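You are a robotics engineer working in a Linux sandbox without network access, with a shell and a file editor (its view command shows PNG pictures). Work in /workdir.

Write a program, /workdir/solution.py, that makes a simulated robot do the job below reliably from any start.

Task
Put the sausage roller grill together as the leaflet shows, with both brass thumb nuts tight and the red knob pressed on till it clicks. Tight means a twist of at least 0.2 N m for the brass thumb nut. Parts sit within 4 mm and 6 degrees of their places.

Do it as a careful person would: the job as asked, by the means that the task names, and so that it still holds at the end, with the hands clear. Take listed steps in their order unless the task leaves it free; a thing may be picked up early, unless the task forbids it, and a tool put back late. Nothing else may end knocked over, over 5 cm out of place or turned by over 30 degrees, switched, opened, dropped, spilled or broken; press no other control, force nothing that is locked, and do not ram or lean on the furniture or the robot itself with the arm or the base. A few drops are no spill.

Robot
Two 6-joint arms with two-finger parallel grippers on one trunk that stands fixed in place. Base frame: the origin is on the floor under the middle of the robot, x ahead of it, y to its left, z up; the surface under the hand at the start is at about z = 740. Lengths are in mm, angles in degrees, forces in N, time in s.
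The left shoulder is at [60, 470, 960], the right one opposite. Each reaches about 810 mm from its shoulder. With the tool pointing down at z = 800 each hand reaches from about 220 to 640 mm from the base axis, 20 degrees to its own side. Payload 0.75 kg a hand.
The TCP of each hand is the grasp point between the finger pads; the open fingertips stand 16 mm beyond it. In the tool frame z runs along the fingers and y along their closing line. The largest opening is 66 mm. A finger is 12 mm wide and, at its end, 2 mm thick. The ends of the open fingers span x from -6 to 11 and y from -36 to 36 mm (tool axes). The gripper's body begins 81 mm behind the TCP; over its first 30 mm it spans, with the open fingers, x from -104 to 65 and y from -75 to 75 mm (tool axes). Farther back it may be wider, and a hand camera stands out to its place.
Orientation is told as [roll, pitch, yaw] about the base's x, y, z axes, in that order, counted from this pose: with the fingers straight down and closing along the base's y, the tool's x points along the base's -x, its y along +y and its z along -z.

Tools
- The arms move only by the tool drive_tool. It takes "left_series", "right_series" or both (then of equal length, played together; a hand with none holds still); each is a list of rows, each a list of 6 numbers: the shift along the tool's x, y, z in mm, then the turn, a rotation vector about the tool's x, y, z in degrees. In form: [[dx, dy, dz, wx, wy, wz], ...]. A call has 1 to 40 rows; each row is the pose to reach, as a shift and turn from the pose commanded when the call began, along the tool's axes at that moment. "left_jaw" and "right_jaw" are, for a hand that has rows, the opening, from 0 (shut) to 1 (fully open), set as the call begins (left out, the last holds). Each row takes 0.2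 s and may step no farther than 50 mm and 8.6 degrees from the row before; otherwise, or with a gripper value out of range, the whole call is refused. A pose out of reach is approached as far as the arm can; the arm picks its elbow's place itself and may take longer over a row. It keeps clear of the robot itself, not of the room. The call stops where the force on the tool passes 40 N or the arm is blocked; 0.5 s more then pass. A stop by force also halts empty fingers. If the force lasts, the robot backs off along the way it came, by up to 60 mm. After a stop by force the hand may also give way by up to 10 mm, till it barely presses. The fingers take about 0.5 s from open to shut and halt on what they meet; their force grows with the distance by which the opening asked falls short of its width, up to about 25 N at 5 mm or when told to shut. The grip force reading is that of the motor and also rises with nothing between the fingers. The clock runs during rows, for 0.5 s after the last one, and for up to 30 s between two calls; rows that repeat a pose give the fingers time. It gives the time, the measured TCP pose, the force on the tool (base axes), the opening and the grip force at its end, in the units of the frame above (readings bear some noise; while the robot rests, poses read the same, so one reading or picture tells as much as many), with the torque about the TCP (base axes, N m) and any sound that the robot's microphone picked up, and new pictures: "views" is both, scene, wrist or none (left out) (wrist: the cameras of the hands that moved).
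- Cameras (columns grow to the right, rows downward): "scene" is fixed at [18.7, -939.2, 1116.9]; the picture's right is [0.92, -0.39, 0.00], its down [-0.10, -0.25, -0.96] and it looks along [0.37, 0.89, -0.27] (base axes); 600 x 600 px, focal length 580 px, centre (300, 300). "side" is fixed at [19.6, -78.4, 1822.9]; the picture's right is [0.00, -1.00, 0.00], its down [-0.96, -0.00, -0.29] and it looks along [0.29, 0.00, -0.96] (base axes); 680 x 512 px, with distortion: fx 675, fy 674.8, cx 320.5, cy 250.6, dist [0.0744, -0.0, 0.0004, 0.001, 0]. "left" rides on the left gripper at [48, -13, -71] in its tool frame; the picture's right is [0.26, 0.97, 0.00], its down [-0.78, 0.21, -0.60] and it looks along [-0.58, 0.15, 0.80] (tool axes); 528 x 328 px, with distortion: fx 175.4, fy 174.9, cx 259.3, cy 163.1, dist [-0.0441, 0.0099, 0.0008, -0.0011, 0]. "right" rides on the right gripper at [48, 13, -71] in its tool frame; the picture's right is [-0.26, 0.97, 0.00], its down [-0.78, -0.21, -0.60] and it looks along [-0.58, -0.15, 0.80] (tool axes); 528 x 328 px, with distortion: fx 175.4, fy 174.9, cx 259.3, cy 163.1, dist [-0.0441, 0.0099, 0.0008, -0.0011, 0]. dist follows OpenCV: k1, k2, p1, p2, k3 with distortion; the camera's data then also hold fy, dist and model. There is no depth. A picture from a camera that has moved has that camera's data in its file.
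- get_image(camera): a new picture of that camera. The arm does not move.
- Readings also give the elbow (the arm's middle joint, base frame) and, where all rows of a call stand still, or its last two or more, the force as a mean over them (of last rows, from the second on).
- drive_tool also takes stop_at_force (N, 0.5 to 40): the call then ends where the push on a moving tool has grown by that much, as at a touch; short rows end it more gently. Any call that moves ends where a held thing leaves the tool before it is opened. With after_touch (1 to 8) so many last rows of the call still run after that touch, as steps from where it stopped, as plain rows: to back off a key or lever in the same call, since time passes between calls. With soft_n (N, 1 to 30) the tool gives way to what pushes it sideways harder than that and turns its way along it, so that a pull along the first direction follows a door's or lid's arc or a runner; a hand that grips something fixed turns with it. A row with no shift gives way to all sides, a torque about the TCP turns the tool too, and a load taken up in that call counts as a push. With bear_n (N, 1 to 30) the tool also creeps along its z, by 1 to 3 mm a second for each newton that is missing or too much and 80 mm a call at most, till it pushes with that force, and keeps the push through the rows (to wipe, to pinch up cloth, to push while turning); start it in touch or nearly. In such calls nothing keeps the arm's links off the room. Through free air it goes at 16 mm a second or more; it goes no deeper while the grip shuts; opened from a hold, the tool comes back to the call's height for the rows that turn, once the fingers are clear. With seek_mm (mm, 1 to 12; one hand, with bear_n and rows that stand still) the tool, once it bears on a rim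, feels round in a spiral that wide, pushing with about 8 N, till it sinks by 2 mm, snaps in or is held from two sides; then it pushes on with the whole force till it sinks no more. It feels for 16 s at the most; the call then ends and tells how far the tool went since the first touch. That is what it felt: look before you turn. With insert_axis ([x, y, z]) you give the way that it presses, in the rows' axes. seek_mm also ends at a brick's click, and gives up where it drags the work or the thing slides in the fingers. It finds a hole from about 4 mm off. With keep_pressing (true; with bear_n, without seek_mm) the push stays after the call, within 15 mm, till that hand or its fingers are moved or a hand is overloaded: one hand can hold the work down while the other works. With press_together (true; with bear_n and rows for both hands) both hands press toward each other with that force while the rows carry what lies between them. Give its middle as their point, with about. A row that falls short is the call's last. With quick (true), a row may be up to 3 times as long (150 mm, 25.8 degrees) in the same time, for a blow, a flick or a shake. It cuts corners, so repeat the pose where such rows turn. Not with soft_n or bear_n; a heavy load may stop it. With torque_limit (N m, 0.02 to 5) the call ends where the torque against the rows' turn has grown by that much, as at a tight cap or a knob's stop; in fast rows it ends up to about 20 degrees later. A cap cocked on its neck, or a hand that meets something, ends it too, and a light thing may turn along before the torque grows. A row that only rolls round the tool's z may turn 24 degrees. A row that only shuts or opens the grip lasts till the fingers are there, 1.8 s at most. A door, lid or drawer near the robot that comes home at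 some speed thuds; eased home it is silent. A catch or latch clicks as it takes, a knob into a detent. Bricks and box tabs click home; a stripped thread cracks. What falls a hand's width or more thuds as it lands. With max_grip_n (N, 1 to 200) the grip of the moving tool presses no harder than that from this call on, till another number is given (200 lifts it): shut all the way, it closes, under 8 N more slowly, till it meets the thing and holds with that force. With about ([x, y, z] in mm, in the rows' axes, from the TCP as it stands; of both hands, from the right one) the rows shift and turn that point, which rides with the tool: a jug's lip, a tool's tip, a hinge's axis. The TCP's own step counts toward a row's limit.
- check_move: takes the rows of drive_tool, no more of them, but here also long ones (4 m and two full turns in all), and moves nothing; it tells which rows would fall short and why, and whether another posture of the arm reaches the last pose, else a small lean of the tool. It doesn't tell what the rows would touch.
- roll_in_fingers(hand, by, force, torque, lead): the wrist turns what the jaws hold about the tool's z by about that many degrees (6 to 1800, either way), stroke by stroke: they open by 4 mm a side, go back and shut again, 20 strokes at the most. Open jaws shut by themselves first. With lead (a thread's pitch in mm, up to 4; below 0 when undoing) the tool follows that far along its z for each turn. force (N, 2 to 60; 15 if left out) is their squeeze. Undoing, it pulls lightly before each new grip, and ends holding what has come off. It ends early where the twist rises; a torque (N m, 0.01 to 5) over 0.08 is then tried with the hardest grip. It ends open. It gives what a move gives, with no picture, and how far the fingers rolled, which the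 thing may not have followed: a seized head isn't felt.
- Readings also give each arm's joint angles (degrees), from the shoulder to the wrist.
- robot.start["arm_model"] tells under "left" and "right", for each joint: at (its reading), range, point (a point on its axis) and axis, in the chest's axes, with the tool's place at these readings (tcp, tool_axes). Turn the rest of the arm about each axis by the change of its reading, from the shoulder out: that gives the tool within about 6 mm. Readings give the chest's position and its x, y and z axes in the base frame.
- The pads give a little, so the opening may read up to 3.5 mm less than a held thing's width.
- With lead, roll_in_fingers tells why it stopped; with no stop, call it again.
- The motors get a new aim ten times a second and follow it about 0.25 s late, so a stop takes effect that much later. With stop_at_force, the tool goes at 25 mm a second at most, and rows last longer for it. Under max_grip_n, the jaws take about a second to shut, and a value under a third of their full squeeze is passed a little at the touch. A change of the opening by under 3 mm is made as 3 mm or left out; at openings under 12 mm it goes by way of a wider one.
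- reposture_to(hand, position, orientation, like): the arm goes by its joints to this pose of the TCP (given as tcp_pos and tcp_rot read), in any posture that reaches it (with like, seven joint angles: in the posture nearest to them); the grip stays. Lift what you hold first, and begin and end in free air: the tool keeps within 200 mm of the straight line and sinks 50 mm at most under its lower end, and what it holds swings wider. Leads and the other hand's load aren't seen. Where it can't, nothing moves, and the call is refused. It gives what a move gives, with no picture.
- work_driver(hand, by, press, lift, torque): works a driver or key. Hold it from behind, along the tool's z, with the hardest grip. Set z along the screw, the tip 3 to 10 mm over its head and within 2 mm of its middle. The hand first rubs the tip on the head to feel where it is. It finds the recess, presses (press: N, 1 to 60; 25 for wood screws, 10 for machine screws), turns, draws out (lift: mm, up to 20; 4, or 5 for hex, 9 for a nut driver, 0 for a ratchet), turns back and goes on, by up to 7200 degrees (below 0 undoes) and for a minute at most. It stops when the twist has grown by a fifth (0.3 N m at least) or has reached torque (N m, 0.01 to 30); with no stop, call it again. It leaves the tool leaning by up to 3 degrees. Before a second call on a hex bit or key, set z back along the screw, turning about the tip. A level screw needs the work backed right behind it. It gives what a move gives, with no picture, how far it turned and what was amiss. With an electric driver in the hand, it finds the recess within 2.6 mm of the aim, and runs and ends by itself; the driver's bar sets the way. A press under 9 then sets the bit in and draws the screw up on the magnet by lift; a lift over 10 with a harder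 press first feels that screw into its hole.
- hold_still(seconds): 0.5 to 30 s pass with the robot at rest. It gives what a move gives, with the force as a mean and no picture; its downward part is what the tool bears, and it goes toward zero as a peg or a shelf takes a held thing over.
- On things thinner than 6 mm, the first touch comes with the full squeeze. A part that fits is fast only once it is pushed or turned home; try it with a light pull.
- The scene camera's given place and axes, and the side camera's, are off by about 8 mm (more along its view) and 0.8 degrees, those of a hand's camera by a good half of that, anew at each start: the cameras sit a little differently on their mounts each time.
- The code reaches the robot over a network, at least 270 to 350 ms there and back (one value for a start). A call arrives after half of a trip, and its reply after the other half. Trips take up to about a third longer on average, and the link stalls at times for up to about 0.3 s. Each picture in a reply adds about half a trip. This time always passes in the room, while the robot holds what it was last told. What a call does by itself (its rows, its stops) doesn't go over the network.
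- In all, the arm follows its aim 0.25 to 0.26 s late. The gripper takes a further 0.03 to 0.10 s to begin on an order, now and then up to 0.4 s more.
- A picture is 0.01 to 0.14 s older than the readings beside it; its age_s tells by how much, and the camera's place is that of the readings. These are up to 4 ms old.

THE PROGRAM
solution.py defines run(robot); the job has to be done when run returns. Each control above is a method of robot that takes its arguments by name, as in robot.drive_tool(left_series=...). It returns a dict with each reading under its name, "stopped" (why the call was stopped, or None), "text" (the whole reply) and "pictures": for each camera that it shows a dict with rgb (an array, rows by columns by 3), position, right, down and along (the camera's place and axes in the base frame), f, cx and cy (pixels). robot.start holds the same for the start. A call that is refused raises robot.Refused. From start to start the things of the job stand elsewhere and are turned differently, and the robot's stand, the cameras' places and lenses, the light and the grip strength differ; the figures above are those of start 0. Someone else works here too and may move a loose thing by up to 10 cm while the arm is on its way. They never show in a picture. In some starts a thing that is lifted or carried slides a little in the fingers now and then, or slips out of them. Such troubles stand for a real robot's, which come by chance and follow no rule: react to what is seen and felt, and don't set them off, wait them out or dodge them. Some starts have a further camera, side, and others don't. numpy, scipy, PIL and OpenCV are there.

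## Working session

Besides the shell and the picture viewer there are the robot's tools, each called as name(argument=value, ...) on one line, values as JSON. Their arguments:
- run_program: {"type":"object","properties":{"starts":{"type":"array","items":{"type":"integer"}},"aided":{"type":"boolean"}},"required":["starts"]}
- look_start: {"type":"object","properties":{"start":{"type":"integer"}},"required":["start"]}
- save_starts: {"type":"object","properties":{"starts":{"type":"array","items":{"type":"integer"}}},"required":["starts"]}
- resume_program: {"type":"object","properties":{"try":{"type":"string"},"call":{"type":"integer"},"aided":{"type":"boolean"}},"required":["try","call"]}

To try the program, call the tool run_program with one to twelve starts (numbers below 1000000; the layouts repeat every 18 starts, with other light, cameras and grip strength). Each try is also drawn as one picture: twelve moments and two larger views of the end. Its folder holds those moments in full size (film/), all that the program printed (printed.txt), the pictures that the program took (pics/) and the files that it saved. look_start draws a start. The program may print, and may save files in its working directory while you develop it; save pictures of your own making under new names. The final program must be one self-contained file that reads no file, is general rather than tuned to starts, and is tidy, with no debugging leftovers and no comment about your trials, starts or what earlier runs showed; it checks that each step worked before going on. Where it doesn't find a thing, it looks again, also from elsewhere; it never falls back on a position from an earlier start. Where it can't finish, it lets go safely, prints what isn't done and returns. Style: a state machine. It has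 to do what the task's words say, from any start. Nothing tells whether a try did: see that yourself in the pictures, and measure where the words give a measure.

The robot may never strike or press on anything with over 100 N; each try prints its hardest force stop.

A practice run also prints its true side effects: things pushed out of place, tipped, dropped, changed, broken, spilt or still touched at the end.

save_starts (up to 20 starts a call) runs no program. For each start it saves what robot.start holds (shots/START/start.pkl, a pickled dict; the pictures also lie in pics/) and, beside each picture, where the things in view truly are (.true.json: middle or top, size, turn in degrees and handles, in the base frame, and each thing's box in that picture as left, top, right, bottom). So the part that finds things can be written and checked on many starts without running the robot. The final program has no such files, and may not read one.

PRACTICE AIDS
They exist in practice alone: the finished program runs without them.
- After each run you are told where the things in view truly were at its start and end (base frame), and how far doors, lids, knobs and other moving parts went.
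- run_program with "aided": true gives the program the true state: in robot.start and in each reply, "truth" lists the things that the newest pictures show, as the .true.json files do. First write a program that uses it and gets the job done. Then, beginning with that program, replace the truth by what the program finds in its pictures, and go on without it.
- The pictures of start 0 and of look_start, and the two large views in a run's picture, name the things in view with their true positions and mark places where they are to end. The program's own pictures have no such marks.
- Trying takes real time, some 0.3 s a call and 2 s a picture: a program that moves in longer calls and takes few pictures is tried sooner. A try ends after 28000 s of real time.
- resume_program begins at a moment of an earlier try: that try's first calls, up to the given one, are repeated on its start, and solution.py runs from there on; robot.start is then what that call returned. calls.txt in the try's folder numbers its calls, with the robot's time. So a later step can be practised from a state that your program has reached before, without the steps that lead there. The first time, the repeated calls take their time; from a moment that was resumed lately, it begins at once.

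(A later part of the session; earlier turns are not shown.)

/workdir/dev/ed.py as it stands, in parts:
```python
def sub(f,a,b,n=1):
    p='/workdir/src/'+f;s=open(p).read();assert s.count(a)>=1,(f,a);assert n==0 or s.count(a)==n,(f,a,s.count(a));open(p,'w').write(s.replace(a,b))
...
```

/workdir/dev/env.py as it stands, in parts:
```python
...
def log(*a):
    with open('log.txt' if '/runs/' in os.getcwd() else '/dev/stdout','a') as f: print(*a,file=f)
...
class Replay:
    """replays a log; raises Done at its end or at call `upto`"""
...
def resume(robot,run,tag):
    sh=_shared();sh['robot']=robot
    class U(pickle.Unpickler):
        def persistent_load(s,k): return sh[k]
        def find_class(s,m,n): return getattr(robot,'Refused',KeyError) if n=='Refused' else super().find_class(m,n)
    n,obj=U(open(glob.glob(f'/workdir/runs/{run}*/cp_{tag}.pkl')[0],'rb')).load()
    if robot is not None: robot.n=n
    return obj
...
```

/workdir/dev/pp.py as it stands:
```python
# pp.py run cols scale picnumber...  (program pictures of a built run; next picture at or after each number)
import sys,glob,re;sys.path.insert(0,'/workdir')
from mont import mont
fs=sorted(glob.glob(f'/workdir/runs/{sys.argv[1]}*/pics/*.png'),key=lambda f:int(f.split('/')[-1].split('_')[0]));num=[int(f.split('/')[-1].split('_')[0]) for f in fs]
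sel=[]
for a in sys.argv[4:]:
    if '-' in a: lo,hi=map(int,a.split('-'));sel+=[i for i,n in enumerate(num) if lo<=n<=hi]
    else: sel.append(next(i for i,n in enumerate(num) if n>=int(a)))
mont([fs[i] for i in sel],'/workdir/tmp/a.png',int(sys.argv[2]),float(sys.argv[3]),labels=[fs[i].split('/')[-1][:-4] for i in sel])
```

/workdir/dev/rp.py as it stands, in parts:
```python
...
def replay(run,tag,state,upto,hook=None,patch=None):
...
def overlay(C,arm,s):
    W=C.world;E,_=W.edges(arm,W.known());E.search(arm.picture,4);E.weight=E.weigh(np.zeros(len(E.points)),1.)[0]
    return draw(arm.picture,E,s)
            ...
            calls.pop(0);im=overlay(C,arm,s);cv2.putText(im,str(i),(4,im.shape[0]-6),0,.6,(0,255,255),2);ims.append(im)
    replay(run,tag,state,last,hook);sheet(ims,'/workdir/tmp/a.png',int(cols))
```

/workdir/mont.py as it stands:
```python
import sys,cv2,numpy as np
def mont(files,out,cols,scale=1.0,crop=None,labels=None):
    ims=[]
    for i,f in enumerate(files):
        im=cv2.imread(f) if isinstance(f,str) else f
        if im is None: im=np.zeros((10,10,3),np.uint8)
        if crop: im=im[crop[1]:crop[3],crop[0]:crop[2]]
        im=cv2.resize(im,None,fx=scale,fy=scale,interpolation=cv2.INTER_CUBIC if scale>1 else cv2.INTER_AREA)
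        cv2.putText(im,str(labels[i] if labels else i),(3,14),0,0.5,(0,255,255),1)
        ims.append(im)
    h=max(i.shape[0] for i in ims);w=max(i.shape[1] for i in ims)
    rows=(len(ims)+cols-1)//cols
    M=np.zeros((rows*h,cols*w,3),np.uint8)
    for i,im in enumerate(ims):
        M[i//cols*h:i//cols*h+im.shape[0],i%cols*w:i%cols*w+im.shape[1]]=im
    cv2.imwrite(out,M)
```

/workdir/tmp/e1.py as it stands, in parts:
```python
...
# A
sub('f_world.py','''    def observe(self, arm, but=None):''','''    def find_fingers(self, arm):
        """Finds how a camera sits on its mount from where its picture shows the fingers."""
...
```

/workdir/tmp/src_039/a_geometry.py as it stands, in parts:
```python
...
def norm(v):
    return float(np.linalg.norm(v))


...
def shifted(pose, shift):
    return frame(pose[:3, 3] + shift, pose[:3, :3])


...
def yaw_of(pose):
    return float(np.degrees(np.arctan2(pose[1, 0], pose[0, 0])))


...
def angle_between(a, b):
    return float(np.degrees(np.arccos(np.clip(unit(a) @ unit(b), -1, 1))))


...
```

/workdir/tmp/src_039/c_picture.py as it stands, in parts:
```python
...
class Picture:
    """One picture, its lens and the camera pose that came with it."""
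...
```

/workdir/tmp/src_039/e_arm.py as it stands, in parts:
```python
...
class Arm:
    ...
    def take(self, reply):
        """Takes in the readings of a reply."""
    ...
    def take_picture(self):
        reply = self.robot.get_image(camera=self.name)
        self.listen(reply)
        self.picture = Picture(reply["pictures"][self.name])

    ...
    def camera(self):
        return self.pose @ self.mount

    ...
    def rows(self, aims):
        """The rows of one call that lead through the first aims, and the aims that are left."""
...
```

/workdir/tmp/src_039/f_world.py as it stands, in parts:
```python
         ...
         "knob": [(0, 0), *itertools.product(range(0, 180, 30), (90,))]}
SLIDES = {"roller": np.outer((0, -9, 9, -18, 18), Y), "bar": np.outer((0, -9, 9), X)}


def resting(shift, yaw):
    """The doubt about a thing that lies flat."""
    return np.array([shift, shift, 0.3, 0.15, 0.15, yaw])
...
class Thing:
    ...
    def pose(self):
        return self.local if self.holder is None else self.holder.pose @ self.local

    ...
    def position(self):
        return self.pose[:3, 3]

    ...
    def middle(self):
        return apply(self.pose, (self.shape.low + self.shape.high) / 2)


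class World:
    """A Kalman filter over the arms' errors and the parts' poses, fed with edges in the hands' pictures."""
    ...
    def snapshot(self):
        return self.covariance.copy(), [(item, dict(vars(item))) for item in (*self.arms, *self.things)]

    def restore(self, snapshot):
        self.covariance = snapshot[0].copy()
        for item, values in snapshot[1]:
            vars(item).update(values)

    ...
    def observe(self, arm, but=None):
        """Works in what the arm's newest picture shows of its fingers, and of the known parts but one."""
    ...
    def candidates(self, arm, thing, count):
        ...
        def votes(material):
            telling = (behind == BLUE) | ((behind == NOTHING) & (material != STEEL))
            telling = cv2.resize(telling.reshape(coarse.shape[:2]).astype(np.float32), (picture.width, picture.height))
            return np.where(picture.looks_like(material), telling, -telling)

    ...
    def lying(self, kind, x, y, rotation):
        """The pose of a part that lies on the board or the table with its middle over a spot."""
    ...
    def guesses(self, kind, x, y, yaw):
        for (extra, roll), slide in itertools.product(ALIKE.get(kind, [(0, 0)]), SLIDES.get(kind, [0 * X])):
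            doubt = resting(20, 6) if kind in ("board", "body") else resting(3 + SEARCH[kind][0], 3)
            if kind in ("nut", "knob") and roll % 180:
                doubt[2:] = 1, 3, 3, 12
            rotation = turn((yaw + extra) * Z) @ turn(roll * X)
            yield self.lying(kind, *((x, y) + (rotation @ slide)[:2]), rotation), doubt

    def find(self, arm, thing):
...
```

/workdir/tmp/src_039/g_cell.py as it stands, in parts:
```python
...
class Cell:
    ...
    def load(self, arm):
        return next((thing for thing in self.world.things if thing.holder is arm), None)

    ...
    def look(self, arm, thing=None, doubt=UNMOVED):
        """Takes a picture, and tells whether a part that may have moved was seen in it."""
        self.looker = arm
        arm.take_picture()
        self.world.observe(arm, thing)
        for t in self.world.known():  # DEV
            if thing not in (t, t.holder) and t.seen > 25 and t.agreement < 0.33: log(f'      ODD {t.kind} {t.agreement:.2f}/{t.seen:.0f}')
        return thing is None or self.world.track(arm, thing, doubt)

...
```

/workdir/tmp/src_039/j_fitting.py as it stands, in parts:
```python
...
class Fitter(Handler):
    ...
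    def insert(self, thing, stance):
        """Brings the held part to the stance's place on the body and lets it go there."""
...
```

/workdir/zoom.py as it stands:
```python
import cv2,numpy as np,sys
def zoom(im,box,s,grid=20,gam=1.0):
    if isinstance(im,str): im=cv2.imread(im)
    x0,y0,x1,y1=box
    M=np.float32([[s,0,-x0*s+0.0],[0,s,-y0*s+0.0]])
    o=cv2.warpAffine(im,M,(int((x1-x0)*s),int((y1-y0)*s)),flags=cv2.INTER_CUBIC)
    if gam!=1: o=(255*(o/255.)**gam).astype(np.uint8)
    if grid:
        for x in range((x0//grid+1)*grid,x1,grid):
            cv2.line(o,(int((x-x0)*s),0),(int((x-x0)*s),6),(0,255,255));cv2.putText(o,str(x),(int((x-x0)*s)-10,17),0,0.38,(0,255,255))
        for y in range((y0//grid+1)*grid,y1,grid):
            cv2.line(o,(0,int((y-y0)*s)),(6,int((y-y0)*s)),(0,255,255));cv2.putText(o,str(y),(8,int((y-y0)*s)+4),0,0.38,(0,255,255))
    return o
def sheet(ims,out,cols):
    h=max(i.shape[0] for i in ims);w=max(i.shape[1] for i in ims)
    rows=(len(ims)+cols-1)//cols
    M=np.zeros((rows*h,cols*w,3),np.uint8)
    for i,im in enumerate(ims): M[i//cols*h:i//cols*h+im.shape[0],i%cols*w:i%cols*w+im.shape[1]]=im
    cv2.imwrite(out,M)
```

run_program(starts=[9016,9910,11714,4506])

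```text
start 9016: the program ran to its end; ended at 1352 s after 646 calls; force stops 0; side effects: none; picture: runs/040_start9016/film.png
truly, at the start (base frame, mm): roller grill body middle [534.0, -161.0, 818.0], turned -93.0 degrees; grease pan middle [548.0, -395.0, 762.0], turned -90.0 degrees; steel roller middle [395.0, 115.0, 774.0], turned -90.0 degrees; steel roller middle [453.0, 115.0, 774.0], turned -90.0 degrees; steel roller middle [511.0, 115.0, 774.0], turned -90.0 degrees; steel roller middle [569.0, 115.0, 774.0], turned -90.0 degrees; steel roller middle [627.0, 115.0, 774.0], turned -90.0 degrees; black keeper bar middle [550.0, -512.0, 757.0], turned -90.0 degrees; black keeper bar middle [550.0, -562.0, 757.0], turned -90.0 degrees; brass thumb nut middle [341.0, -169.0, 752.0], turned -151.0 degrees; brass thumb nut middle [376.0, -427.0, 760.0], turned -146.0 degrees; red heat knob middle [365.0, -501.0, 763.0], turned 44.0 degrees; roller cradle middle [510.0, 115.0, 764.0], turned -90.0 degrees; blue prep board middle [510.0, -160.0, 746.0], turned -90.0 degrees
truly, at the end (base frame, mm): roller grill body middle [534.0, -161.0, 818.0], turned -93.0 degrees; grease pan middle [521.0, -129.0, 808.0], turned -94.0 degrees; steel roller middle [394.0, 115.0, 774.0], turned -90.0 degrees; steel roller middle [452.0, 115.0, 774.0], turned -90.0 degrees; steel roller middle [510.0, 115.0, 774.0], turned -90.0 degrees; steel roller middle [568.0, 121.0, 781.0], turned -90.0 degrees; steel roller middle [602.0, -132.0, 836.0], turned -93.0 degrees; black keeper bar middle [550.0, -512.0, 757.0], turned -90.0 degrees; black keeper bar middle [550.0, -562.0, 757.0], turned -90.0 degrees; brass thumb nut middle [341.0, -169.0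, 752.0], turned -151.0 degrees; brass thumb nut middle [376.0, -427.0, 760.0], turned -146.0 degrees; red heat knob middle [365.0, -501.0, 763.0], turned 44.0 degrees; blue prep board middle [510.0, -160.0, 746.0], turned -90.0 degrees
Done: the pan
Done: roller 1
Trouble in fetch: stopped in row 5 (left hand): the held thing left the tool; the commanded pose is now the measured one
Trouble in recover: the roller was not found
Trouble in recover: the roller was not found
Trouble in recover: the roller was not found
Trouble in recover: the roller was not found
Trouble in recover: the roller was not found
Trouble in recover: the roller was not found
Trouble in recover: the roller was not found
Not done: roller 2, roller 3, roller 4, roller 5, bar 1, bar 2, nut 1, nut 2, the knob

start 9910: the program ran to its end; ended at 2045 s after 1046 calls; force stops 1, the hardest at 40 N; side effects: none; picture: runs/040_start9910/film.png
truly, at the start (base frame, mm): roller grill body middle [533.0, -95.0, 818.0], turned 80.0 degrees; grease pan middle [549.0, -346.0, 762.0], turned -90.0 degrees; steel roller middle [392.0, 163.0, 774.0], turned -90.0 degrees; steel roller middle [450.0, 163.0, 774.0], turned -90.0 degrees; steel roller middle [508.0, 164.0, 774.0], turned -90.0 degrees; steel roller middle [566.0, 164.0, 774.0], turned -90.0 degrees; steel roller middle [624.0, 165.0, 774.0], turned -90.0 degrees; black keeper bar middle [552.0, -463.0, 757.0], turned -90.0 degrees; black keeper bar middle [553.0, -513.0, 757.0], turned -90.0 degrees; brass thumb nut middle [381.0, 9.0, 760.0], turned 5.0 degrees; brass thumb nut middle [405.0, -506.0, 760.0], turned -64.0 degrees; red heat knob middle [390.0, -377.0, 763.0], turned 43.0 degrees; roller cradle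 middle [507.0, 164.0, 764.0], turned -90.0 degrees; blue prep board middle [509.0, -111.0, 746.0], turned -90.0 degrees
truly, at the end (base frame, mm): roller grill body middle [511.0, -76.0, 818.0], turned 83.0 degrees; grease pan middle [520.0, -109.0, 808.0], turned 83.0 degrees; steel roller middle [474.0, -106.0, 836.0], turned 83.0 degrees; steel roller middle [507.0, -110.0, 836.0], turned -97.0 degrees; steel roller middle [540.0, -111.0, 836.0], turned -97.0 degrees; steel roller middle [573.0, -116.0, 836.0], turned -97.0 degrees; steel roller middle [442.0, -101.0, 836.0], turned 83.0 degrees; black keeper bar middle [516.0, -25.0, 865.0], turned -97.0 degrees; black keeper bar middle [496.0, -193.0, 865.0], turned -97.0 degrees; brass thumb nut middle [606.0, -35.0, 879.0], turned -43.0 degrees; brass thumb nut middle [587.0, -203.0, 879.0], turned -53.0 degrees; red heat knob middle [566.0, 12.0, 826.0], turned 54.0 degrees; roller cradle middle [480.0, 178.0, 764.0], turned -88.0 degrees
Trouble in fit: the pan is not in its place
Done: the pan
Done: roller 1
Done: roller 2
Done: roller 3
Done: roller 4
Done: roller 5
Done: bar 1
Done: bar 2
Trouble in fasten: the fingers did not get to the nut
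Done: nut 1
Done: nut 2
Trouble in fasten: stopped in row 4 (left hand): the force on the tool passed its limit at 40 N (the readings are from after the stop); the commanded pose is now the measured one
Done: the knob
The grill is put together.

start 11714: the program ran to its end; ended at 1394 s after 638 calls; force stops 1, the hardest at 40 N; side effects: none; picture: runs/040_start11714/film.png
truly, at the start (base frame, mm): roller grill body middle [478.0, -78.0, 818.0], turned 11.0 degrees; grease pan middle [498.0, -345.0, 762.0], turned -90.0 degrees; steel roller middle [345.0, 165.0, 774.0], turned -90.0 degrees; steel roller middle [403.0, 165.0, 774.0], turned -90.0 degrees; steel roller middle [461.0, 165.0, 774.0], turned -90.0 degrees; steel roller middle [519.0, 165.0, 774.0], turned -90.0 degrees; steel roller middle [577.0, 165.0, 774.0], turned -90.0 degrees; black keeper bar middle [500.0, -462.0, 757.0], turned -90.0 degrees; black keeper bar middle [500.0, -512.0, 757.0], turned -90.0 degrees; brass thumb nut middle [306.0, -284.0, 760.0], turned 27.0 degrees; brass thumb nut middle [342.0, -370.0, 760.0], turned -90.0 degrees; red heat knob middle [345.0, -445.0, 763.0], turned -90.0 degrees; blue prep board middle [460.0, -110.0, 746.0], turned -90.0 degrees; roller cradle middle [460.0, 165.0, 764.0], turned -90.0 degrees
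truly, at the end (base frame, mm): roller grill body middle [477.0, -79.0, 818.0], turned 10.0 degrees; grease pan middle [449.0, -98.0, 808.0], turned 10.0 degrees; steel roller middle [451.0, -117.0, 836.0], turned -170.0 degrees; steel roller middle [438.0, -53.0, 836.0], turned 10.0 degrees; steel roller middle [434.0, -19.0, 836.0], turned 10.0 degrees; steel roller middle [444.0, -85.0, 836.0], turned -170.0 degrees; steel roller middle [456.0, -150.0, 836.0], turned 10.0 degrees; black keeper bar middle [528.0, -69.0, 865.0], turned 10.0 degrees; black keeper bar middle [362.0, -100.0, 865.0], turned 10.0 degrees; brass thumb nut middle [545.0, -158.0, 879.0], turned -60.0 degrees; brass thumb nut middle [378.0, -189.0, 879.0], turned -143.0 degrees; red heat knob middle [578.0, -106.0, 826.0], turned -145.0 degrees; roller cradle middle [460.0, 165.0, 764.0], turned -90.0 degrees; blue prep board middle [460.0, -110.0, 746.0], turned -90.0 degrees
Done: the pan
Done: roller 1
Done: roller 2
Done: roller 3
Done: roller 4
Done: roller 5
Done: bar 1
Done: bar 2
Done: nut 1
Done: nut 2
Trouble in fasten: the knob did not click
Trouble in fasten: stopped in row 11 (right hand): the force on the tool passed its limit at 40 N (the readings are from after the stop); the commanded pose is now the measured one
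Done: the knob
The grill is put together.

start 4506: the program ran to its end; ended at 1195 s after 545 calls; force stops 0; side effects: none; picture: runs/040_start4506/film.png
truly, at the start (base frame, mm): roller grill body middle [468.0, -72.0, 818.0], turned -90.0 degrees; grease pan middle [498.0, -295.0, 762.0], turned -90.0 degrees; steel roller middle [345.0, 215.0, 774.0], turned -90.0 degrees; steel roller middle [403.0, 215.0, 774.0], turned -90.0 degrees; steel roller middle [461.0, 215.0, 774.0], turned -90.0 degrees; steel roller middle [519.0, 215.0, 774.0], turned -90.0 degrees; steel roller middle [577.0, 215.0, 774.0], turned -90.0 degrees; black keeper bar middle [500.0, -412.0, 757.0], turned -90.0 degrees; black keeper bar middle [500.0, -462.0, 757.0], turned -90.0 degrees; brass thumb nut middle [322.0, -138.0, 760.0], turned -174.0 degrees; brass thumb nut middle [341.0, -343.0, 760.0], turned -19.0 degrees; red heat knob middle [345.0, -438.0, 763.0], turned 130.0 degrees; blue prep board middle [460.0, -60.0, 746.0], turned -90.0 degrees; roller cradle middle [460.0, 215.0, 764.0], turned -90.0 degrees
truly, at the end (base frame, mm): roller grill body middle [466.0, -66.0, 818.0], turned -90.0 degrees; grease pan middle [453.0, -33.0, 808.0], turned -90.0 degrees; steel roller middle [433.0, -33.0, 836.0], turned -90.0 degrees; steel roller middle [465.0, -34.0, 836.0], turned -90.0 degrees; steel roller middle [499.0, -35.0, 836.0], turned -90.0 degrees; steel roller middle [532.0, -35.0, 836.0], turned -90.0 degrees; steel roller middle [400.0, -33.0, 836.0], turned -90.0 degrees; black keeper bar middle [466.0, -118.0, 865.0], turned -90.0 degrees; black keeper bar middle [465.0, 52.0, 865.0], turned -90.0 degrees; brass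 thumb nut middle [375.0, -118.0, 879.0], turned -108.0 degrees; brass thumb nut middle [376.0, 52.0, 879.0], turned -76.0 degrees; red heat knob middle [420.0, -160.0, 826.0], turned -141.0 degrees; roller cradle middle [458.0, 220.0, 764.0], turned -90.0 degrees
Done: the pan
Trouble in fit: roller 1 is not in its place
Trouble in fetch: the grip on the roller missed
Done: roller 1
Done: roller 2
Done: roller 3
Done: roller 4
Done: roller 5
Done: bar 1
Done: bar 2
Done: nut 1
Done: nut 2
Done: the knob
The grill is put together.
```

```bash
cd /workdir; grep -n -A42 "TROUBLE in fetch" runs/040_start9016/log.txt | cut -c1-150 | head -60; ls runs/040_start9016/cp_*
```

```text
129:TROUBLE in fetch: stopped in row 5 (left hand): the held thing left the tool; the commanded pose is now the measured one
130-checkpoint trouble124 call 124
131-== recover roller 2 255.0 call 124
132-      track body 0 0.60/204 53.9 [-0.2  0.   0.1 -0.  -0.  -0. ]
133-      track body 1 0.60/206 54.9 [-0.2  0.1  0.1 -0.   0.  -0. ]
134-    spotted roller [570. 117. 773.] 0.69/64
135-    spotted roller [568. 118. 774.] 0.60/98
136-    spotted roller [577. 114. 773.] 0.65/44
137-TROUBLE in recover: the roller was not found
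138-checkpoint trouble198 call 198
139-== recover roller 2 414.1 call 198
140-      track body 0 0.62/196 50.7 [-0.1  0.4  0.2  0.   0.   0.1]
141-      track body 1 0.62/196 50.7 [-0.1  0.4  0.2  0.   0.   0. ]
142-    spotted roller [570. 117. 773.] 0.67/62
143-      ODD roller 0.32/89
144-    spotted roller [568. 118. 774.] 0.59/95
145-    spotted roller [577. 115. 773.] 0.61/46
146-TROUBLE in recover: the roller was not found
147-checkpoint trouble273 call 273
148-== recover roller 2 571.3 call 273
149-      track body 0 0.60/203 49.3 [-0.3  0.   0.1  0.   0.   0. ]
150-      track body 1 0.61/198 50.6 [-0.3  0.   0.1  0.   0.   0. ]
151-      ODD roller 0.31/106
152-    spotted roller [568. 118. 774.] 0.64/100
153-    spotted roller [578. 113. 773.] 0.59/44
154-TROUBLE in recover: the roller was not found
155-checkpoint trouble344 call 344
156-== recover roller 2 720.5 call 344
157-      track body 0 0.61/194 50.8 [-0.2  0.1  0.1  0.   0.   0.1]
158-      track body 1 0.62/194 49.8 [-0.2  0.2  0.1  0.   0.   0. ]
159-    spotted roller [571. 113. 774.] 0.58/44
160-    spotted roller [573. 110. 773.] 0.65/43
161-    spotted roller [569. 117. 774.] 0.57/94
162-    spotted roller [578. 113. 773.] 0.60/46
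163-TROUBLE in recover: the roller was not found
164-checkpoint trouble419 call 419
165-== recover roller 2 875.4 call 419
166-      track body 0 0.61/200 54.3 [-0.1  0.2  0.1  0.   0.   0. ]
167-      track body 1 0.62/200 54.3 [-0.1  0.2  0.1  0.   0.   0. ]
168-    spotted roller [569. 117. 774.] 0.61/99
169-    spotted roller [579. 114. 773.] 0.60/46
170-TROUBLE in recover: the roller was not found
171-checkpoint trouble490 call 490
runs/040_start9016/cp_roller1.pkl
runs/040_start9016/cp_roller1in.pkl
runs/040_start9016/cp_roller2.pkl
runs/040_start9016/cp_thepan.pkl
runs/040_start9016/cp_thepanin.pkl
runs/040_start9016/cp_trouble124.pkl
runs/040_start9016/cp_trouble198.pkl
runs/040_start9016/cp_trouble273.pkl
runs/040_start9016/cp_trouble344.pkl
runs/040_start9016/cp_trouble419.pkl
runs/040_start9016/cp_trouble490.pkl
runs/040_start9016/cp_trouble566.pkl
runs/040_start9016/cp_trouble640.pkl
```

```bash
cd /workdir; export OMP_NUM_THREADS=1 OPENBLAS_NUM_THREADS=1
python - <<'E'
import sys;sys.path.insert(0,'dev')
from ed import *
sub('f_world.py','''            yield self.lying(kind, *((x, y) + (rotation @ slide)[:2]), rotation), doubt
''','''            pose = self.lying(kind, *((x, y) + (rotation @ slide)[:2]), rotation)
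            yield pose, doubt
            if kind == "roller" and pose[2, 3] > BOARD_TOP + ROLLER_RADIUS + 1:
                yield shifted(pose, 7 * Z), doubt + ON_THE_RAILS
''')
sub('f_world.py','''SLIDES = {''','''ON_THE_RAILS = np.array([0, 0, 5, 3, 3, 0])
SLIDES = {''')
E
cat > dev/t61.py <<'E'
from rp import *
import env
env.log=lambda *a:None
ims=[]
of=World.find
def find(s,arm,t):
    before=s.snapshot();r=of(s,arm,t)
    print(arm.robot.i,arm.name,round(angle_between(arm.camera[:3,3]-(568,121,781),Z)),round(norm(arm.camera[:3,3]-(568,121,781))),r,t.middle.round(1) if r else '',round(90-angle_between(t.pose[:3,1],Z),1),f'{t.agreement:.2f}/{t.seen:.0f}',flush=True)
    if arm.robot.i<145: ims.append(overlay(type('C',(),{'world':s}),arm,.9))
    if r and arm.robot.i in close: s.restore(before);t.known=False;return False
    if r and arm.robot.i+2 not in close: s.restore(before);t.known=False;return False
    return r
World.find=find
L=load(glob.glob('/workdir/runs/040_start9016/log.pkl')[0])
pics=[i for i in range(125,198) if L[i][0]=='get_image'];print(pics)
close=set(map(int,sys.argv[1:]))
replay('040_start9016','trouble124','recover',150)
sheet(ims[:6],'/workdir/tmp/a.png',3)
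E
cd dev; python t61.py 2>&1 | tail -20
```

```text
[129, 131, 133, 136, 138, 141, 144, 147, 149, 151, 153, 155, 157, 159, 161, 163, 165, 169, 171, 174, 177, 180, 182, 184, 186, 188, 190, 192, 194, 196]
129 right 45 488 False  0.1 0.58/140
131 left 24 340 False  0.1 0.58/140
133 left 27 371 True [569.3 111.1 778.8] 0.1 0.62/47
136 right 43 389 True [567.7 118.5 783. ] -3.4 0.67/60
138 left 30 367 True [568.8 119.1 778.8] -2.4 0.72/64
end 140 get_image
```

```bash
cd /workdir/dev; export OMP_NUM_THREADS=1 OPENBLAS_NUM_THREADS=1
cat >> rp.py <<'E'
E
cat > walk.py <<'E'
from rp import *
import env
def walk(run,tag,upto):
    """yields (A, arm, call) at each picture after a checkpoint, with the arms' readings kept up"""
    R=Replay(run);A=resume(R,run,tag)
    for i in range(R.n+1,min(upto+1,len(R.L))):
        n,k,r=R.L[i]
        if n=='get_image':
            arm=getattr(A,k['camera']);arm.picture=Picture(r['pictures'][arm.name]);A.looker=arm;yield A,arm,i
        else:
            for arm in A.arms: arm.take(r)
E
cat > t61.py <<'E'
from walk import *
env.log=lambda *a:None
ims=[];true=np.array([568,121,781])
for A,arm,i in walk('040_start9016','trouble124',198):
    t=A.thing;W=A.world;t.known=False;t.local=t.pose;t.holder=None;W.observe(arm)
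    if norm(arm.camera[:3,3]-true)>400: continue
    b=W.snapshot();r=W.find(arm,t)
    print(i,arm.name,round(angle_between(arm.camera[:3,3]-true,Z)),round(norm(arm.camera[:3,3]-true)),r,(t.middle-true).round(1) if r else '',round(90-angle_between(t.pose[:3,1],Z),1),f'{t.agreement:.2f}/{t.seen:.0f}',flush=True)
    if norm(arm.camera[:3,3]-true)<300: ims.append(overlay(A,arm,1.3))
    W.restore(b)
sheet(ims[:4],'/workdir/tmp/a.png',2)
E
python t61.py
```

```text
131 left 24 340 True [ 2.  -2.9 -2.7] -1.4 0.70/58
133 left 27 371 True [ 1.2 -9.9 -2.2] 0.2 0.62/47
136 right 43 389 True [-0.6 -2.5  1.9] -4.0 0.66/64
138 left 30 367 True [ 0.7 -1.9 -2.2] -2.3 0.71/64
141 left 22 272 True [ 1.9 -1.8 -3.1] -0.6 0.71/74
163 left 20 240 False  -0.2 0.58/140
165 left 30 250 False  -0.2 0.58/140
169 right 49 292 True [-1.2 -4.2  2.9] -3.1 0.65/86
171 left 36 270 True [-0.1 -3.7 -4.3] -2.7 0.60/104
174 left 23 273 True [ 1.6 -1.9 -2.7] -1.9 0.73/73
177 right 50 350 True [ 9.3 -7.7 -7.5] 0.0 0.59/44
180 left 21 265 True [ 2.2 -1.9 -2.7] -0.6 0.71/80
182 left 51 362 True [ 9.9 -3.1 -7.5] 0.0 0.57/31
184 right 53 380 False  -0.2 0.58/140
```

View /workdir/tmp/a.png

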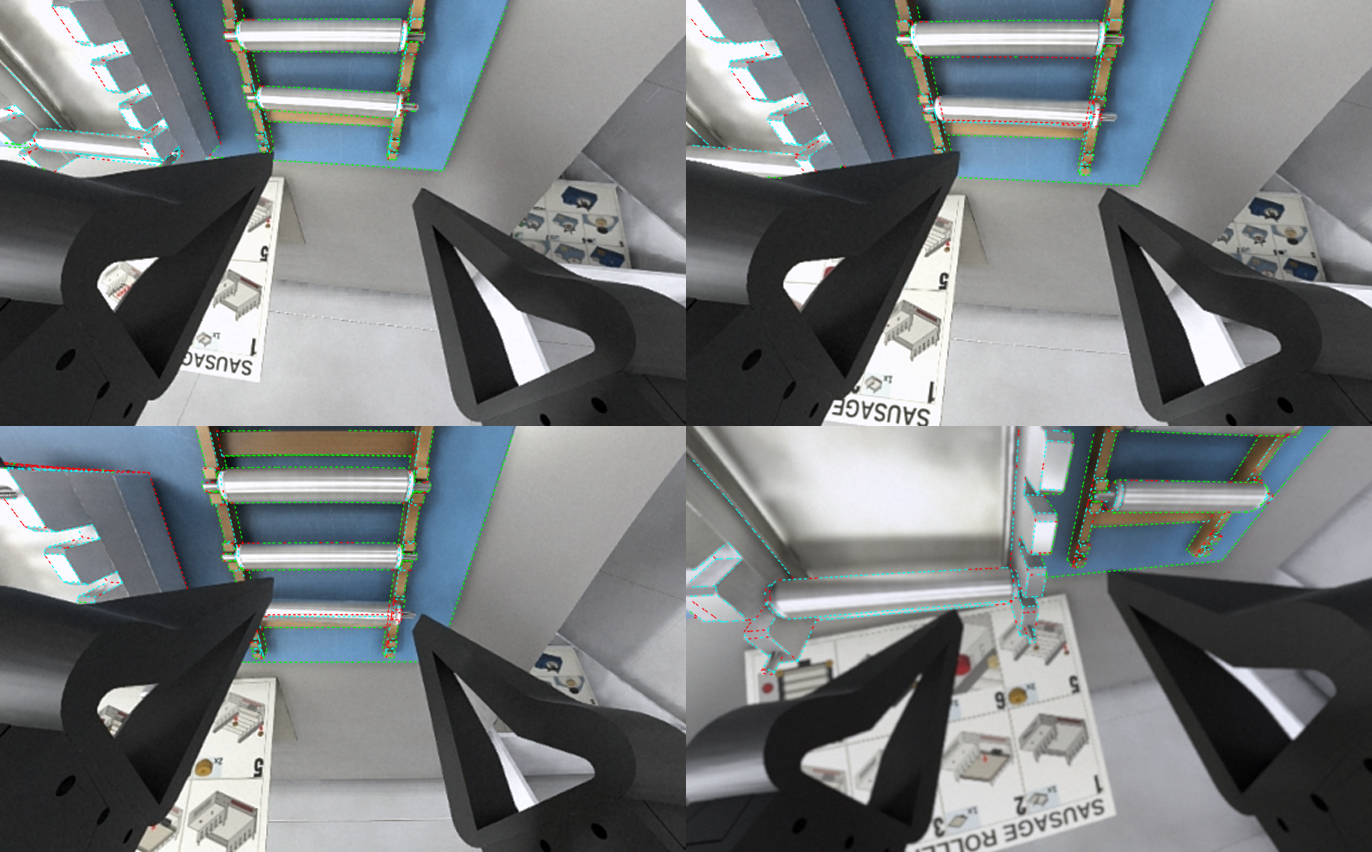

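```bash
cd /workdir/dev; export OMP_NUM_THREADS=1 OPENBLAS_NUM_THREADS=1
python - <<'E'
from ed import *
sub('f_world.py','''            telling = (behind == BLUE) | ((behind == NOTHING) & (material != STEEL))
''','''            telling = np.isin(behind, BACKDROPS.get(material, (BLUE, NOTHING)))
''')
sub('f_world.py','''ON_THE_RAILS = np.array([0, 0, 5, 3, 3, 0])
''','')
sub('f_world.py','''SLIDES = {"roller": np.outer((0, -9, 9, -18, 18), Y), "bar": np.outer((0, -9, 9), X)}
''','''SLIDES = {"roller": np.outer((0, -9, 9, -18, 18), Y), "bar": np.outer((0, -9, 9), X)}
# What a material stands out against, and the further doubt about a roller that lies on the cradle but not in a seat.
BACKDROPS = {STEEL: (BLUE, WOOD), BLACK: (BLUE, NOTHING, WOOD), RED: (BLUE, NOTHING, WOOD)}
ON_THE_RAILS = np.array([0, 0, 5, 4, 4, 0])
''')
E
sed -i 's/    b=W.snapshot();r=W.find(arm,t)/    b=W.snapshot();print("   ",np.round(W.candidates(arm,t,2),2).tolist());r=W.find(arm,t)/' t61.py; python t61.py
```

```text
    [[0.94, 572.0, 120.0, 177.34], [0.73, 572.0, 92.0, 177.34]]
131 left 24 340 True [ 2.  -2.4 -2.6] -0.2 0.73/60
    [[0.7, 576.0, 120.0, 173.34], [0.53, 580.0, 148.0, 173.34]]
133 left 27 371 False  -0.2 0.58/140
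    [[0.89, 576.0, 144.0, 177.34], [0.87, 572.0, 116.0, 177.34]]
136 right 43 389 True [ 0.1 -2.   1.5] -3.4 0.63/62
    [[0.94, 572.0, 116.0, 177.35], [0.74, 572.0, 88.0, 181.35]]
138 left 30 367 True [ 0.8 -0.7 -0.8] -3.0 0.75/65
    [[0.98, 572.0, 120.0, 177.35], [0.75, 572.0, 92.0, 177.35]]
141 left 22 272 True [ 1.9 -1.8 -3.1] -0.9 0.70/76
    [[0.99, 572.0, 120.0, 177.35], [0.77, 572.0, 92.0, 181.35]]
163 left 20 239 True [ 1.9 -1.1 -3.1] -1.3 0.69/84
    [[0.77, 580.0, 132.0, 173.35], [0.79, 584.0, 160.0, 181.35]]
165 left 30 250 False  -0.2 0.58/140
    [[0.91, 572.0, 124.0, 177.35], [0.85, 572.0, 152.0, 177.35]]
169 right 49 292 True [ 0.7  0.9 -1.2] -4.3 0.65/84
    [[0.9, 568.0, 108.0, 181.36], [0.81, 568.0, 136.0, 181.36]]
171 left 36 270 True [ 0.1 -3.1 -7.5] 0.0 0.60/99
    [[0.97, 572.0, 120.0, 177.36], [0.75, 572.0, 92.0, 177.36]]
174 left 23 273 True [ 1.8 -1.7 -3.2] -0.9 0.70/74
    [[0.78, 580.0, 104.0, 173.36], [0.66, 584.0, 132.0, 173.36]]
177 right 50 350 True [ 9.5 -6.4 -7.5] 0.0 0.63/46
    [[0.99, 572.0, 120.0, 177.36], [0.76, 572.0, 92.0, 181.36]]
180 left 21 265 True [ 2.2 -1.9 -2.6] -0.8 0.71/80
    [[0.58, 588.0, 112.0, 177.36], [0.51, 592.0, 140.0, 173.36]]
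182 left 51 362 False  -0.2 0.58/140
    [[0.4, 532.0, -488.0, 265.36], [0.37, 560.0, -488.0, 265.36]]
184 right 53 380 False  -0.2 0.58/140
```

```bash
cd /workdir; grep -n -B44 -A34 "TROUBLE in fit" runs/040_start9910/log.txt | cut -c1-200
```

```text
36-      track pan 0 0.56/182 26.7 [-2.7 -1.2  0.3  0.   0.   0.3]
37-      track pan 1 0.55/184 26.9 [-3.6 -1.7  0.3  0.   0.   0.3]
38-== fetch the pan 133.0 call 54
39-plan [('r', 5, [93.0, -2.0, 20.0]), ('r', 5, [93.0, -2.0, 20.0])]
40-      track pan 0 0.78/175 62.9 [ 0.7 -0.1  0.5 -0.  -0.1  0.3]
41-      track pan 1 0.78/175 63.7 [ 0.7 -0.1  0.5 -0.  -0.1  0.3]
42-      track pan 0 0.65/126 27.4 [ 0.4 -0.   0.1  0.   0.   0. ]
43-      settle [-0.5 -0.2  1.9  0.1  0.1 -0.5] [-5.8 -2.1 11.6] blocked
44-  gripped pan 2.5 [ 0.5  0.2  1.9 -0.1 -0.1 -0.5]
45-      track pan 0 0.72/72 14.5 [ 0.8 -0.4  0.1 -1.7  1.3 -0.8]
46-      track pan 1 0.75/72 17.5 [ 2.  -0.4 -0.3 -1.8  0.8 -0.9]
47-== fit the pan 154.9 call 63
48-      track pan 0 0.73/52 16.2 [ 0.9 -0.1  1.   0.  -0.3 -0.1]
49-      track pan 1 0.74/51 16.5 [ 1.9 -0.   1.1  0.1 -1.2 -0.4]
50-      settle [ 3.7 -3.3 -0.8 -0.  -0.4 -0.6] [1.5 0.9 1.1] 
51-      settle [-0.5 -1.  -1.5 -0.2  0.3 -0.2] [-10.2  -8.5  -3.3] 
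52-      settle [ 0.1 -0.6 -1.1 -0.1  0.2  0.2] [-0.6 -1.3 -7. ] 
53-      track pan 0 0.73/50 16.3 [ 0.4 -0.   0.1  0.1 -0.5 -0.2]
54-      track pan 1 0.74/51 16.9 [ 1.1 -0.   0.1  0.1 -1.  -0.4]
55-  steer [[0.3, 0.2, -1.5], [0.3, 1.5, -1.0], [-0.8, 1.5, -1.8], [-0.7, 0.2, -2.3]] 0.72/52
56-      settle [-0.1 -1.7 -1.4  0.3  0.1  0.4] [-0.6 -1.3 -7. ] 
57-      settle [-0.  -0.7  1.5  0.1 -0.2 -0.2] [-10.3  -8.7  -3.2] 
58-      settle [-0.6 -0.3 -0.7  0.   0.1  0.3] [-9.3 -6.7 -2.3] 
59-      track pan 0 0.70/51 15.1 [ 0.5 -0.1  0.4  0.1  0.1 -0.1]
60-      track pan 1 0.74/49 16.6 [ 0.6 -0.1  0.5  0.3  0.9 -0.2]
61-  steer [[0.9, -0.2, -1.7], [0.9, 1.1, -1.5], [-0.2, 1.1, -1.3], [-0.2, -0.2, -1.5]] 0.68/53
62-      track pan 0 0.74/51 14.6 [ 0.6 -0.   1.3 -0.1 -3.  -0. ]
63-      track pan 1 0.76/50 17.5 [ 0.9 -0.1  1.7 -0.  -4.5 -0.2]
64-  lowered [[-0.1, -1.6, -2.2], [-0.1, -3.7, -2.7], [1.6, -4.0, -12.5], [1.7, -1.9, -12.1]] [-5.9 -3.2  1.8]
65-      track pan 0 0.70/48 12.0 [-0.4 -0.  -0.2  0.  -3.2 -0.2]
66-      track pan 1 0.78/50 17.9 [-1.1 -0.   0.2 -0.1 -5.8 -0.2]
67-  lowered [[0.0, 2.5, -5.8], [-0.0, 6.3, -5.4], [-3.0, 4.8, -26.7], [-3.0, 1.0, -27.0]] [-6.2 -6.  -1.4]
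68-  down [[-7.5, 5.4, 43.1], [-7.5, 5.8, 41.7], [-7.8, 5.8, 41.9], [-7.8, 5.4, 43.3]] [-12.  -13.2  -0.8]
69-  down [[-7.9, 7.2, 31.0], [-7.9, 5.8, 30.3], [-6.8, 5.8, 31.0], [-6.8, 7.2, 31.7]] [ 0.4 -5.3  4.1]
70-  down [[-6.0, 7.6, 11.0], [-6.0, 5.7, 11.6], [-4.5, 5.7, 13.3], [-4.5, 7.6, 12.6]] [ -6.5 -13.1   2.9]
71-  down [[-6.9, 6.8, 1.4], [-6.9, 5.0, 0.2], [-5.4, 5.0, 0.4], [-5.4, 6.8, 1.7]] [ 3.9 -6.6 10.9]
72-  down [[-6.9, 7.2, 0.1], [-6.9, 4.9, -0.2], [-5.1, 4.9, 1.1], [-5.1, 7.2, 1.4]] [ -6.9 -18.6   7.5]
73-      ODD roller 0.33/42
74-      track pan 0 0.22/54 None [0. 0. 0. 0. 0. 0.]
75-      track pan 1 0.67/58 14.8 [ 1.6  0.5 -6.6  1.8 -0.1 -0.3]
76-  released True [[1.3, 1.0, -9.2], [1.3, 0.1, -8.8], [2.0, -0.0, -4.0], [2.0, 0.9, -4.4]]
77-      track pan 0 0.52/35 2.5 [ 1.9  1.   1.7 -0.3 -0.9  0.4]
78-      track pan 1 0.68/40 9.7 [ 1.7 -4.1 -3.8  1.3 -1.2 -0.8]
79-  confirmed [[3.7, 1.2, -8.6], [3.7, 1.7, -5.3], [3.2, 1.6, -1.3], [3.3, 1.1, -4.6]]
80:TROUBLE in fit: the pan is not in its place
81-checkpoint trouble86 call 86
82-== recover the pan 202.6 call 86
83-      track body 0 0.57/173 35.1 [-0.   0.5  0.   0.   0.   0. ]
84-      track body 1 0.56/182 35.3 [-0.1  0.4  0.1  0.   0.   0. ]
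85-      track pan 0 0.69/37 9.7 [ 0.8  0.2  0.3 -0.1 -0.2  0.2]
86-      track pan 1 0.78/34 12.7 [ 1.7  0.  -1.  -0.6 -0.6  0.5]
87-== fetch the pan 213.1 call 94
88-plan [('r', 5, [93.0, 4.0, 19.0]), ('r', 5, [93.0, 4.0, 19.0])]
89-      track pan 0 0.82/16 5.5 [ 1.9  0.2  0.8  0.2 -0.1 -0.5]
90-      track pan 1 0.80/18 6.0 [ 5.  -3.6  0.9  0.2  0.  -1.4]
91-      track pan 0 0.74/14 4.6 [-0.   0.  -0.  -0.  -0.   0.1]
92-      settle [ 0.2 -1.1  1.5 -0.1 -0.2 -0.2] [-4.2 -5.1  3.4] 
93-      settle [ 0.6 -0.3  1.3 -0.3  0.1 -0.4] [-9.9 -7.9  4.2] 
94-  gripped pan 2.5 [-0.6  0.2  1.3  0.3 -0.  -0.4]
95-      track pan 0 0.59/15 2.5 [ 0.2  0.   0.3  0.1  1.2 -0. ]
96-      track pan 1 0.60/14 2.3 [1.2 0.  2.3 0.  4.7 0. ]
97-== fit the pan 229.4 call 103
98-      track pan 0 0.66/19 2.9 [0.6 0.  1.1 0.3 3.9 0.1]
99-      track pan 1 0.54/17 -6.2 [ 1.4  0.1 13.6  0.1 -4.8  0.5]
100-      settle [-0.8 -1.4 -2.  -0.6  0.6 -0.3] [-10.2  -8.3  -3.5] 
101-      settle [ 0.2 -1.5 -4.3 -0.4  0.2  0. ] [ 4.9  2.1 -5.2] 
102-      settle [ 1.2 -1.  -1.4 -0.1 -0.4 -0.2] [ 7.5  4.  -5.1] 
103-      settle [ 1.1 -1.  -1.  -0.1 -0.4 -0.4] [ 5.4  2.8 -5.5] 
104-      track pan 0 0.64/18 2.9 [ 0.4 -0.   0.6  0.2  1.9  0.1]
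105-      track pan 1 0.54/18 -5.5 [ 0.5  0.  12.5  0.  -8.4  0.4]
106-  steer [[-1.7, 1.3, 2.6], [-1.7, 0.4, 1.9], [-1.0, 0.3, -3.3], [-1.0, 1.2, -2.6]] 0.72/70
107-      settle [ 1.  -1.3 -0.8  1.9 -0.5 -0.3] [12.4  7.3 -4.1] 
108-      settle [ 0.2 -0.3  2.3  0.6 -0.3 -0.1] [-11.5 -12.2  -3. ] 
109-      settle [ 0.2 -0.5  1.3  0.3 -0.1 -0.1] [-7.  -7.6 -2.4] 
110-      track pan 0 0.72/18 5.8 [ 0.  -0.   0.1  0.1 -0.1  0. ]
111-      track pan 1 0.56/17 -5.3 [ -0.4   0.   12.2  -0.  -10.4   0.3]
112-  steer [[-0.5, 0.5, 1.7], [-0.5, 0.2, 1.7], [-0.2, 0.2, 1.1], [-0.2, 0.5, 1.0]] 0.73/64
113-      track pan 0 0.70/18 5.3 [ 0.  -0.  -0.   0.1 -0.   0. ]
114-      track pan 1 0.49/18 -5.8 [ -0.2   0.   11.7  -0.  -10.1   0.4]
```

```bash
cd /workdir/dev; export OMP_NUM_THREADS=1 OPENBLAS_NUM_THREADS=1; cat > t62.py <<'E'
from env import *
class R: pass
run=sys.argv[1];rows=[]
for f in glob.glob(f'/workdir/runs/{run}*/cp_*.pkl'):
    tag=f.split('cp_')[-1][:-4]
    if len(sys.argv)>2 and not any(k in tag for k in sys.argv[2:]): continue
    r=R();r.Refused=KeyError;A=resume(r,run,tag);rows.append((r.n,tag,A.body.position[:2].round(1),round(yaw_of(A.body.pose),1),A.board.position[:2].round(1)))
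for r in sorted(rows,key=lambda r:r[0]): print(*r)
E
python t62.py 040_start9910 bar nut knob trouble; grep -n -E "stroke h|forced|strokes|TROUBLE|^==|push|pressed|poke" ../runs/040_start9910/log.txt | awk '/fasten nut 1/{p=1} p' | grep -v -E "False False" | cut -c1-175
```

```text
86 trouble86 [535.  -93.6] 170.4 [ 511.2 -109.8]
326 bar1 [535.3 -93.2] 170.4 [ 511.4 -109.2]
377 bar2 [535.5 -93.2] 170.3 [ 511.5 -109.1]
377 bar1in [535.5 -93.2] 170.3 [ 511.5 -109.1]
404 nut1 [535.5 -93.2] 170.3 [ 511.5 -109.1]
404 bar2in [535.5 -93.2] 170.3 [ 511.5 -109.1]
436 nut1in [535.5 -93.3] 170.3 [ 511.5 -109.1]
732 trouble732 [535.5 -92.9] 170.5 [ 511.5 -109.1]
778 nut2 [536.2 -92.7] 170.5 [ 511.5 -109.1]
802 nut2in [536.2 -92.8] 170.5 [ 511.5 -109.1]
967 theknob [536.3 -92.9] 170.5 [ 511.5 -109.1]
1014 theknobin [536.5 -93.4] 170.5 [ 511.7 -109. ]
1021 trouble1021 [536.5 -93.4] 170.5 [ 511.7 -109. ]
520:== fasten nut 1 885.9 call 436
521:strokes right 50.0 -108.0 -162.0
773:  stroke h 0.0 0.47 w 25.6 to -154 [0.4 0.1 1.1] [4.7 6.  2.7] [-0.2   0.09 -0.12] True False
774:    forced -161 [-0.8 -0.3  1.6 -0.5 -0.   0. ] [-8.  -9.4  0.1] [ 0.15 -0.03  0.31] 25.9
782:TROUBLE in fasten: the fingers did not get to the nut
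784:== recover nut 1 1393.2 call 732
789:== fasten nut 1 1407.6 call 740
790:strokes right 54.99999999999999 -102.0 -168.0
800:  stroke h 0.0 0.38 w 25.4 to -124 [-0.1  1.8  0.3] [-6.7 -2.3 -0.7] [-0.05 -0.18 -0.32] True False
801:    forced -148 [-1.1  0.8  0.8  0.7  0.3  0. ] [-9.8 -8.8  0.7] [0.18 0.03 0.1 ] 25.7
823:  stroke h 0.0 0.46 w 25.4 to -136 [0.7 0.3 0.5] [1.4 0.6 0.9] [-0.41  0.04 -0.07] True False
824:    forced -159 [-2.  -0.9  1.3  0.5  0.4 -0. ] [-8.7 -9.8  1.2] [ 0.   -0.04  0.3 ] 25.9
827:== check nut 1 1471.5 call 778
829:== choose nut 2 1471.5 call 778
831:== fetch nut 2 1471.5 call 778
841:== fit nut 2 1486.6 call 787
859:== fasten nut 2 1511.6 call 802
860:strokes right 19.999999999999993 -93.0 -201.0
986:  stroke h 0.5 0.68 w 25.9 to -104 [-0.4  0.1  0.1] [-8.6 -1.5 -4.2] [-0.02 -0.25 -0.13] True False
987:    forced -126 [-1.1 -1.   0.1 -0.4  0.   0. ] [14.   5.7 -1.2] [0.05 0.26 0.32] 25.2
993:  stroke h 0.6 0.70 w 25.4 to -98 [-0.3  0.1 -0. ] [-10.9  -2.2  -4. ] [-0.07 -0.16 -0.33] True False
994:    forced -119 [ 0.9  1.  -0.4 -0.   0.2  0. ] [9.8 2.5 5.4] [-0.14  0.2   0.14] 25.4
1002:  stroke h 0.6 0.65 w 25.6 to -109 [-1.2 -1.4 -0.4] [-10.   -3.   -3.5] [ 0.01 -0.18 -0.06] True False
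1003:    forced -131 [-0.7 -0.5 -0.9 -0.2  0.6  0. ] [5.1 0.8 6.7] [0.01 0.26 0.22] 25.8
1006:== check nut 2 1860.3 call 967
1008:== choose the knob 1860.3 call 967
1010:== fetch the knob 1860.3 call 967
1031:== fetch the knob 1897.2 call 985
1049:== fit the knob 1929.6 call 999
1071:== fasten the knob 1954.1 call 1014
1072:poke left 48.0 [-11.89  -4.    35.21]
1076:    push [ -0.  -0. -16.] [ 0.2  2.5  1.8 -4.1  3.2 -0.2] q [ 0.2 -0.3  0.2 -3.   1.6  0.3] [ 7.7 -5.5 17.2]
1078:  pressed [-3.3  3.4 -2.3 -0.7  2.6  1.5] ['snap']
1080:TROUBLE in fasten: stopped in row 4 (left hand): the force on the tool passed its limit at 40 N (the readings are from after the stop); the commanded pose is now the meas
1082:== recover the knob 1970.2 call 1021
1092:== fasten the knob 2010.4 call 1033
1093:poke left 36.0 [-9.4  -4.   37.44]
1096:    push [ -0.  -0. -16.] [ 0.2  2.4  1.7  0.5  3.1 -0.2] q [-0.   0.   0.1  0.6  1.1 -0.5] [ 13.1 -12.8  18.2]
1098:  pressed [-2.1  3.1 -3.1  1.   0.7  0.1] ['snap']
1103:== check the knob 2031.6 call 1042
1105:== choose [] 2031.6 call 1042
1106:== inspect [] 2031.6 call 1042
1114:== withdraw [] 2040.6 call 1045
1115:== report [] 2044.5 call 1046
```

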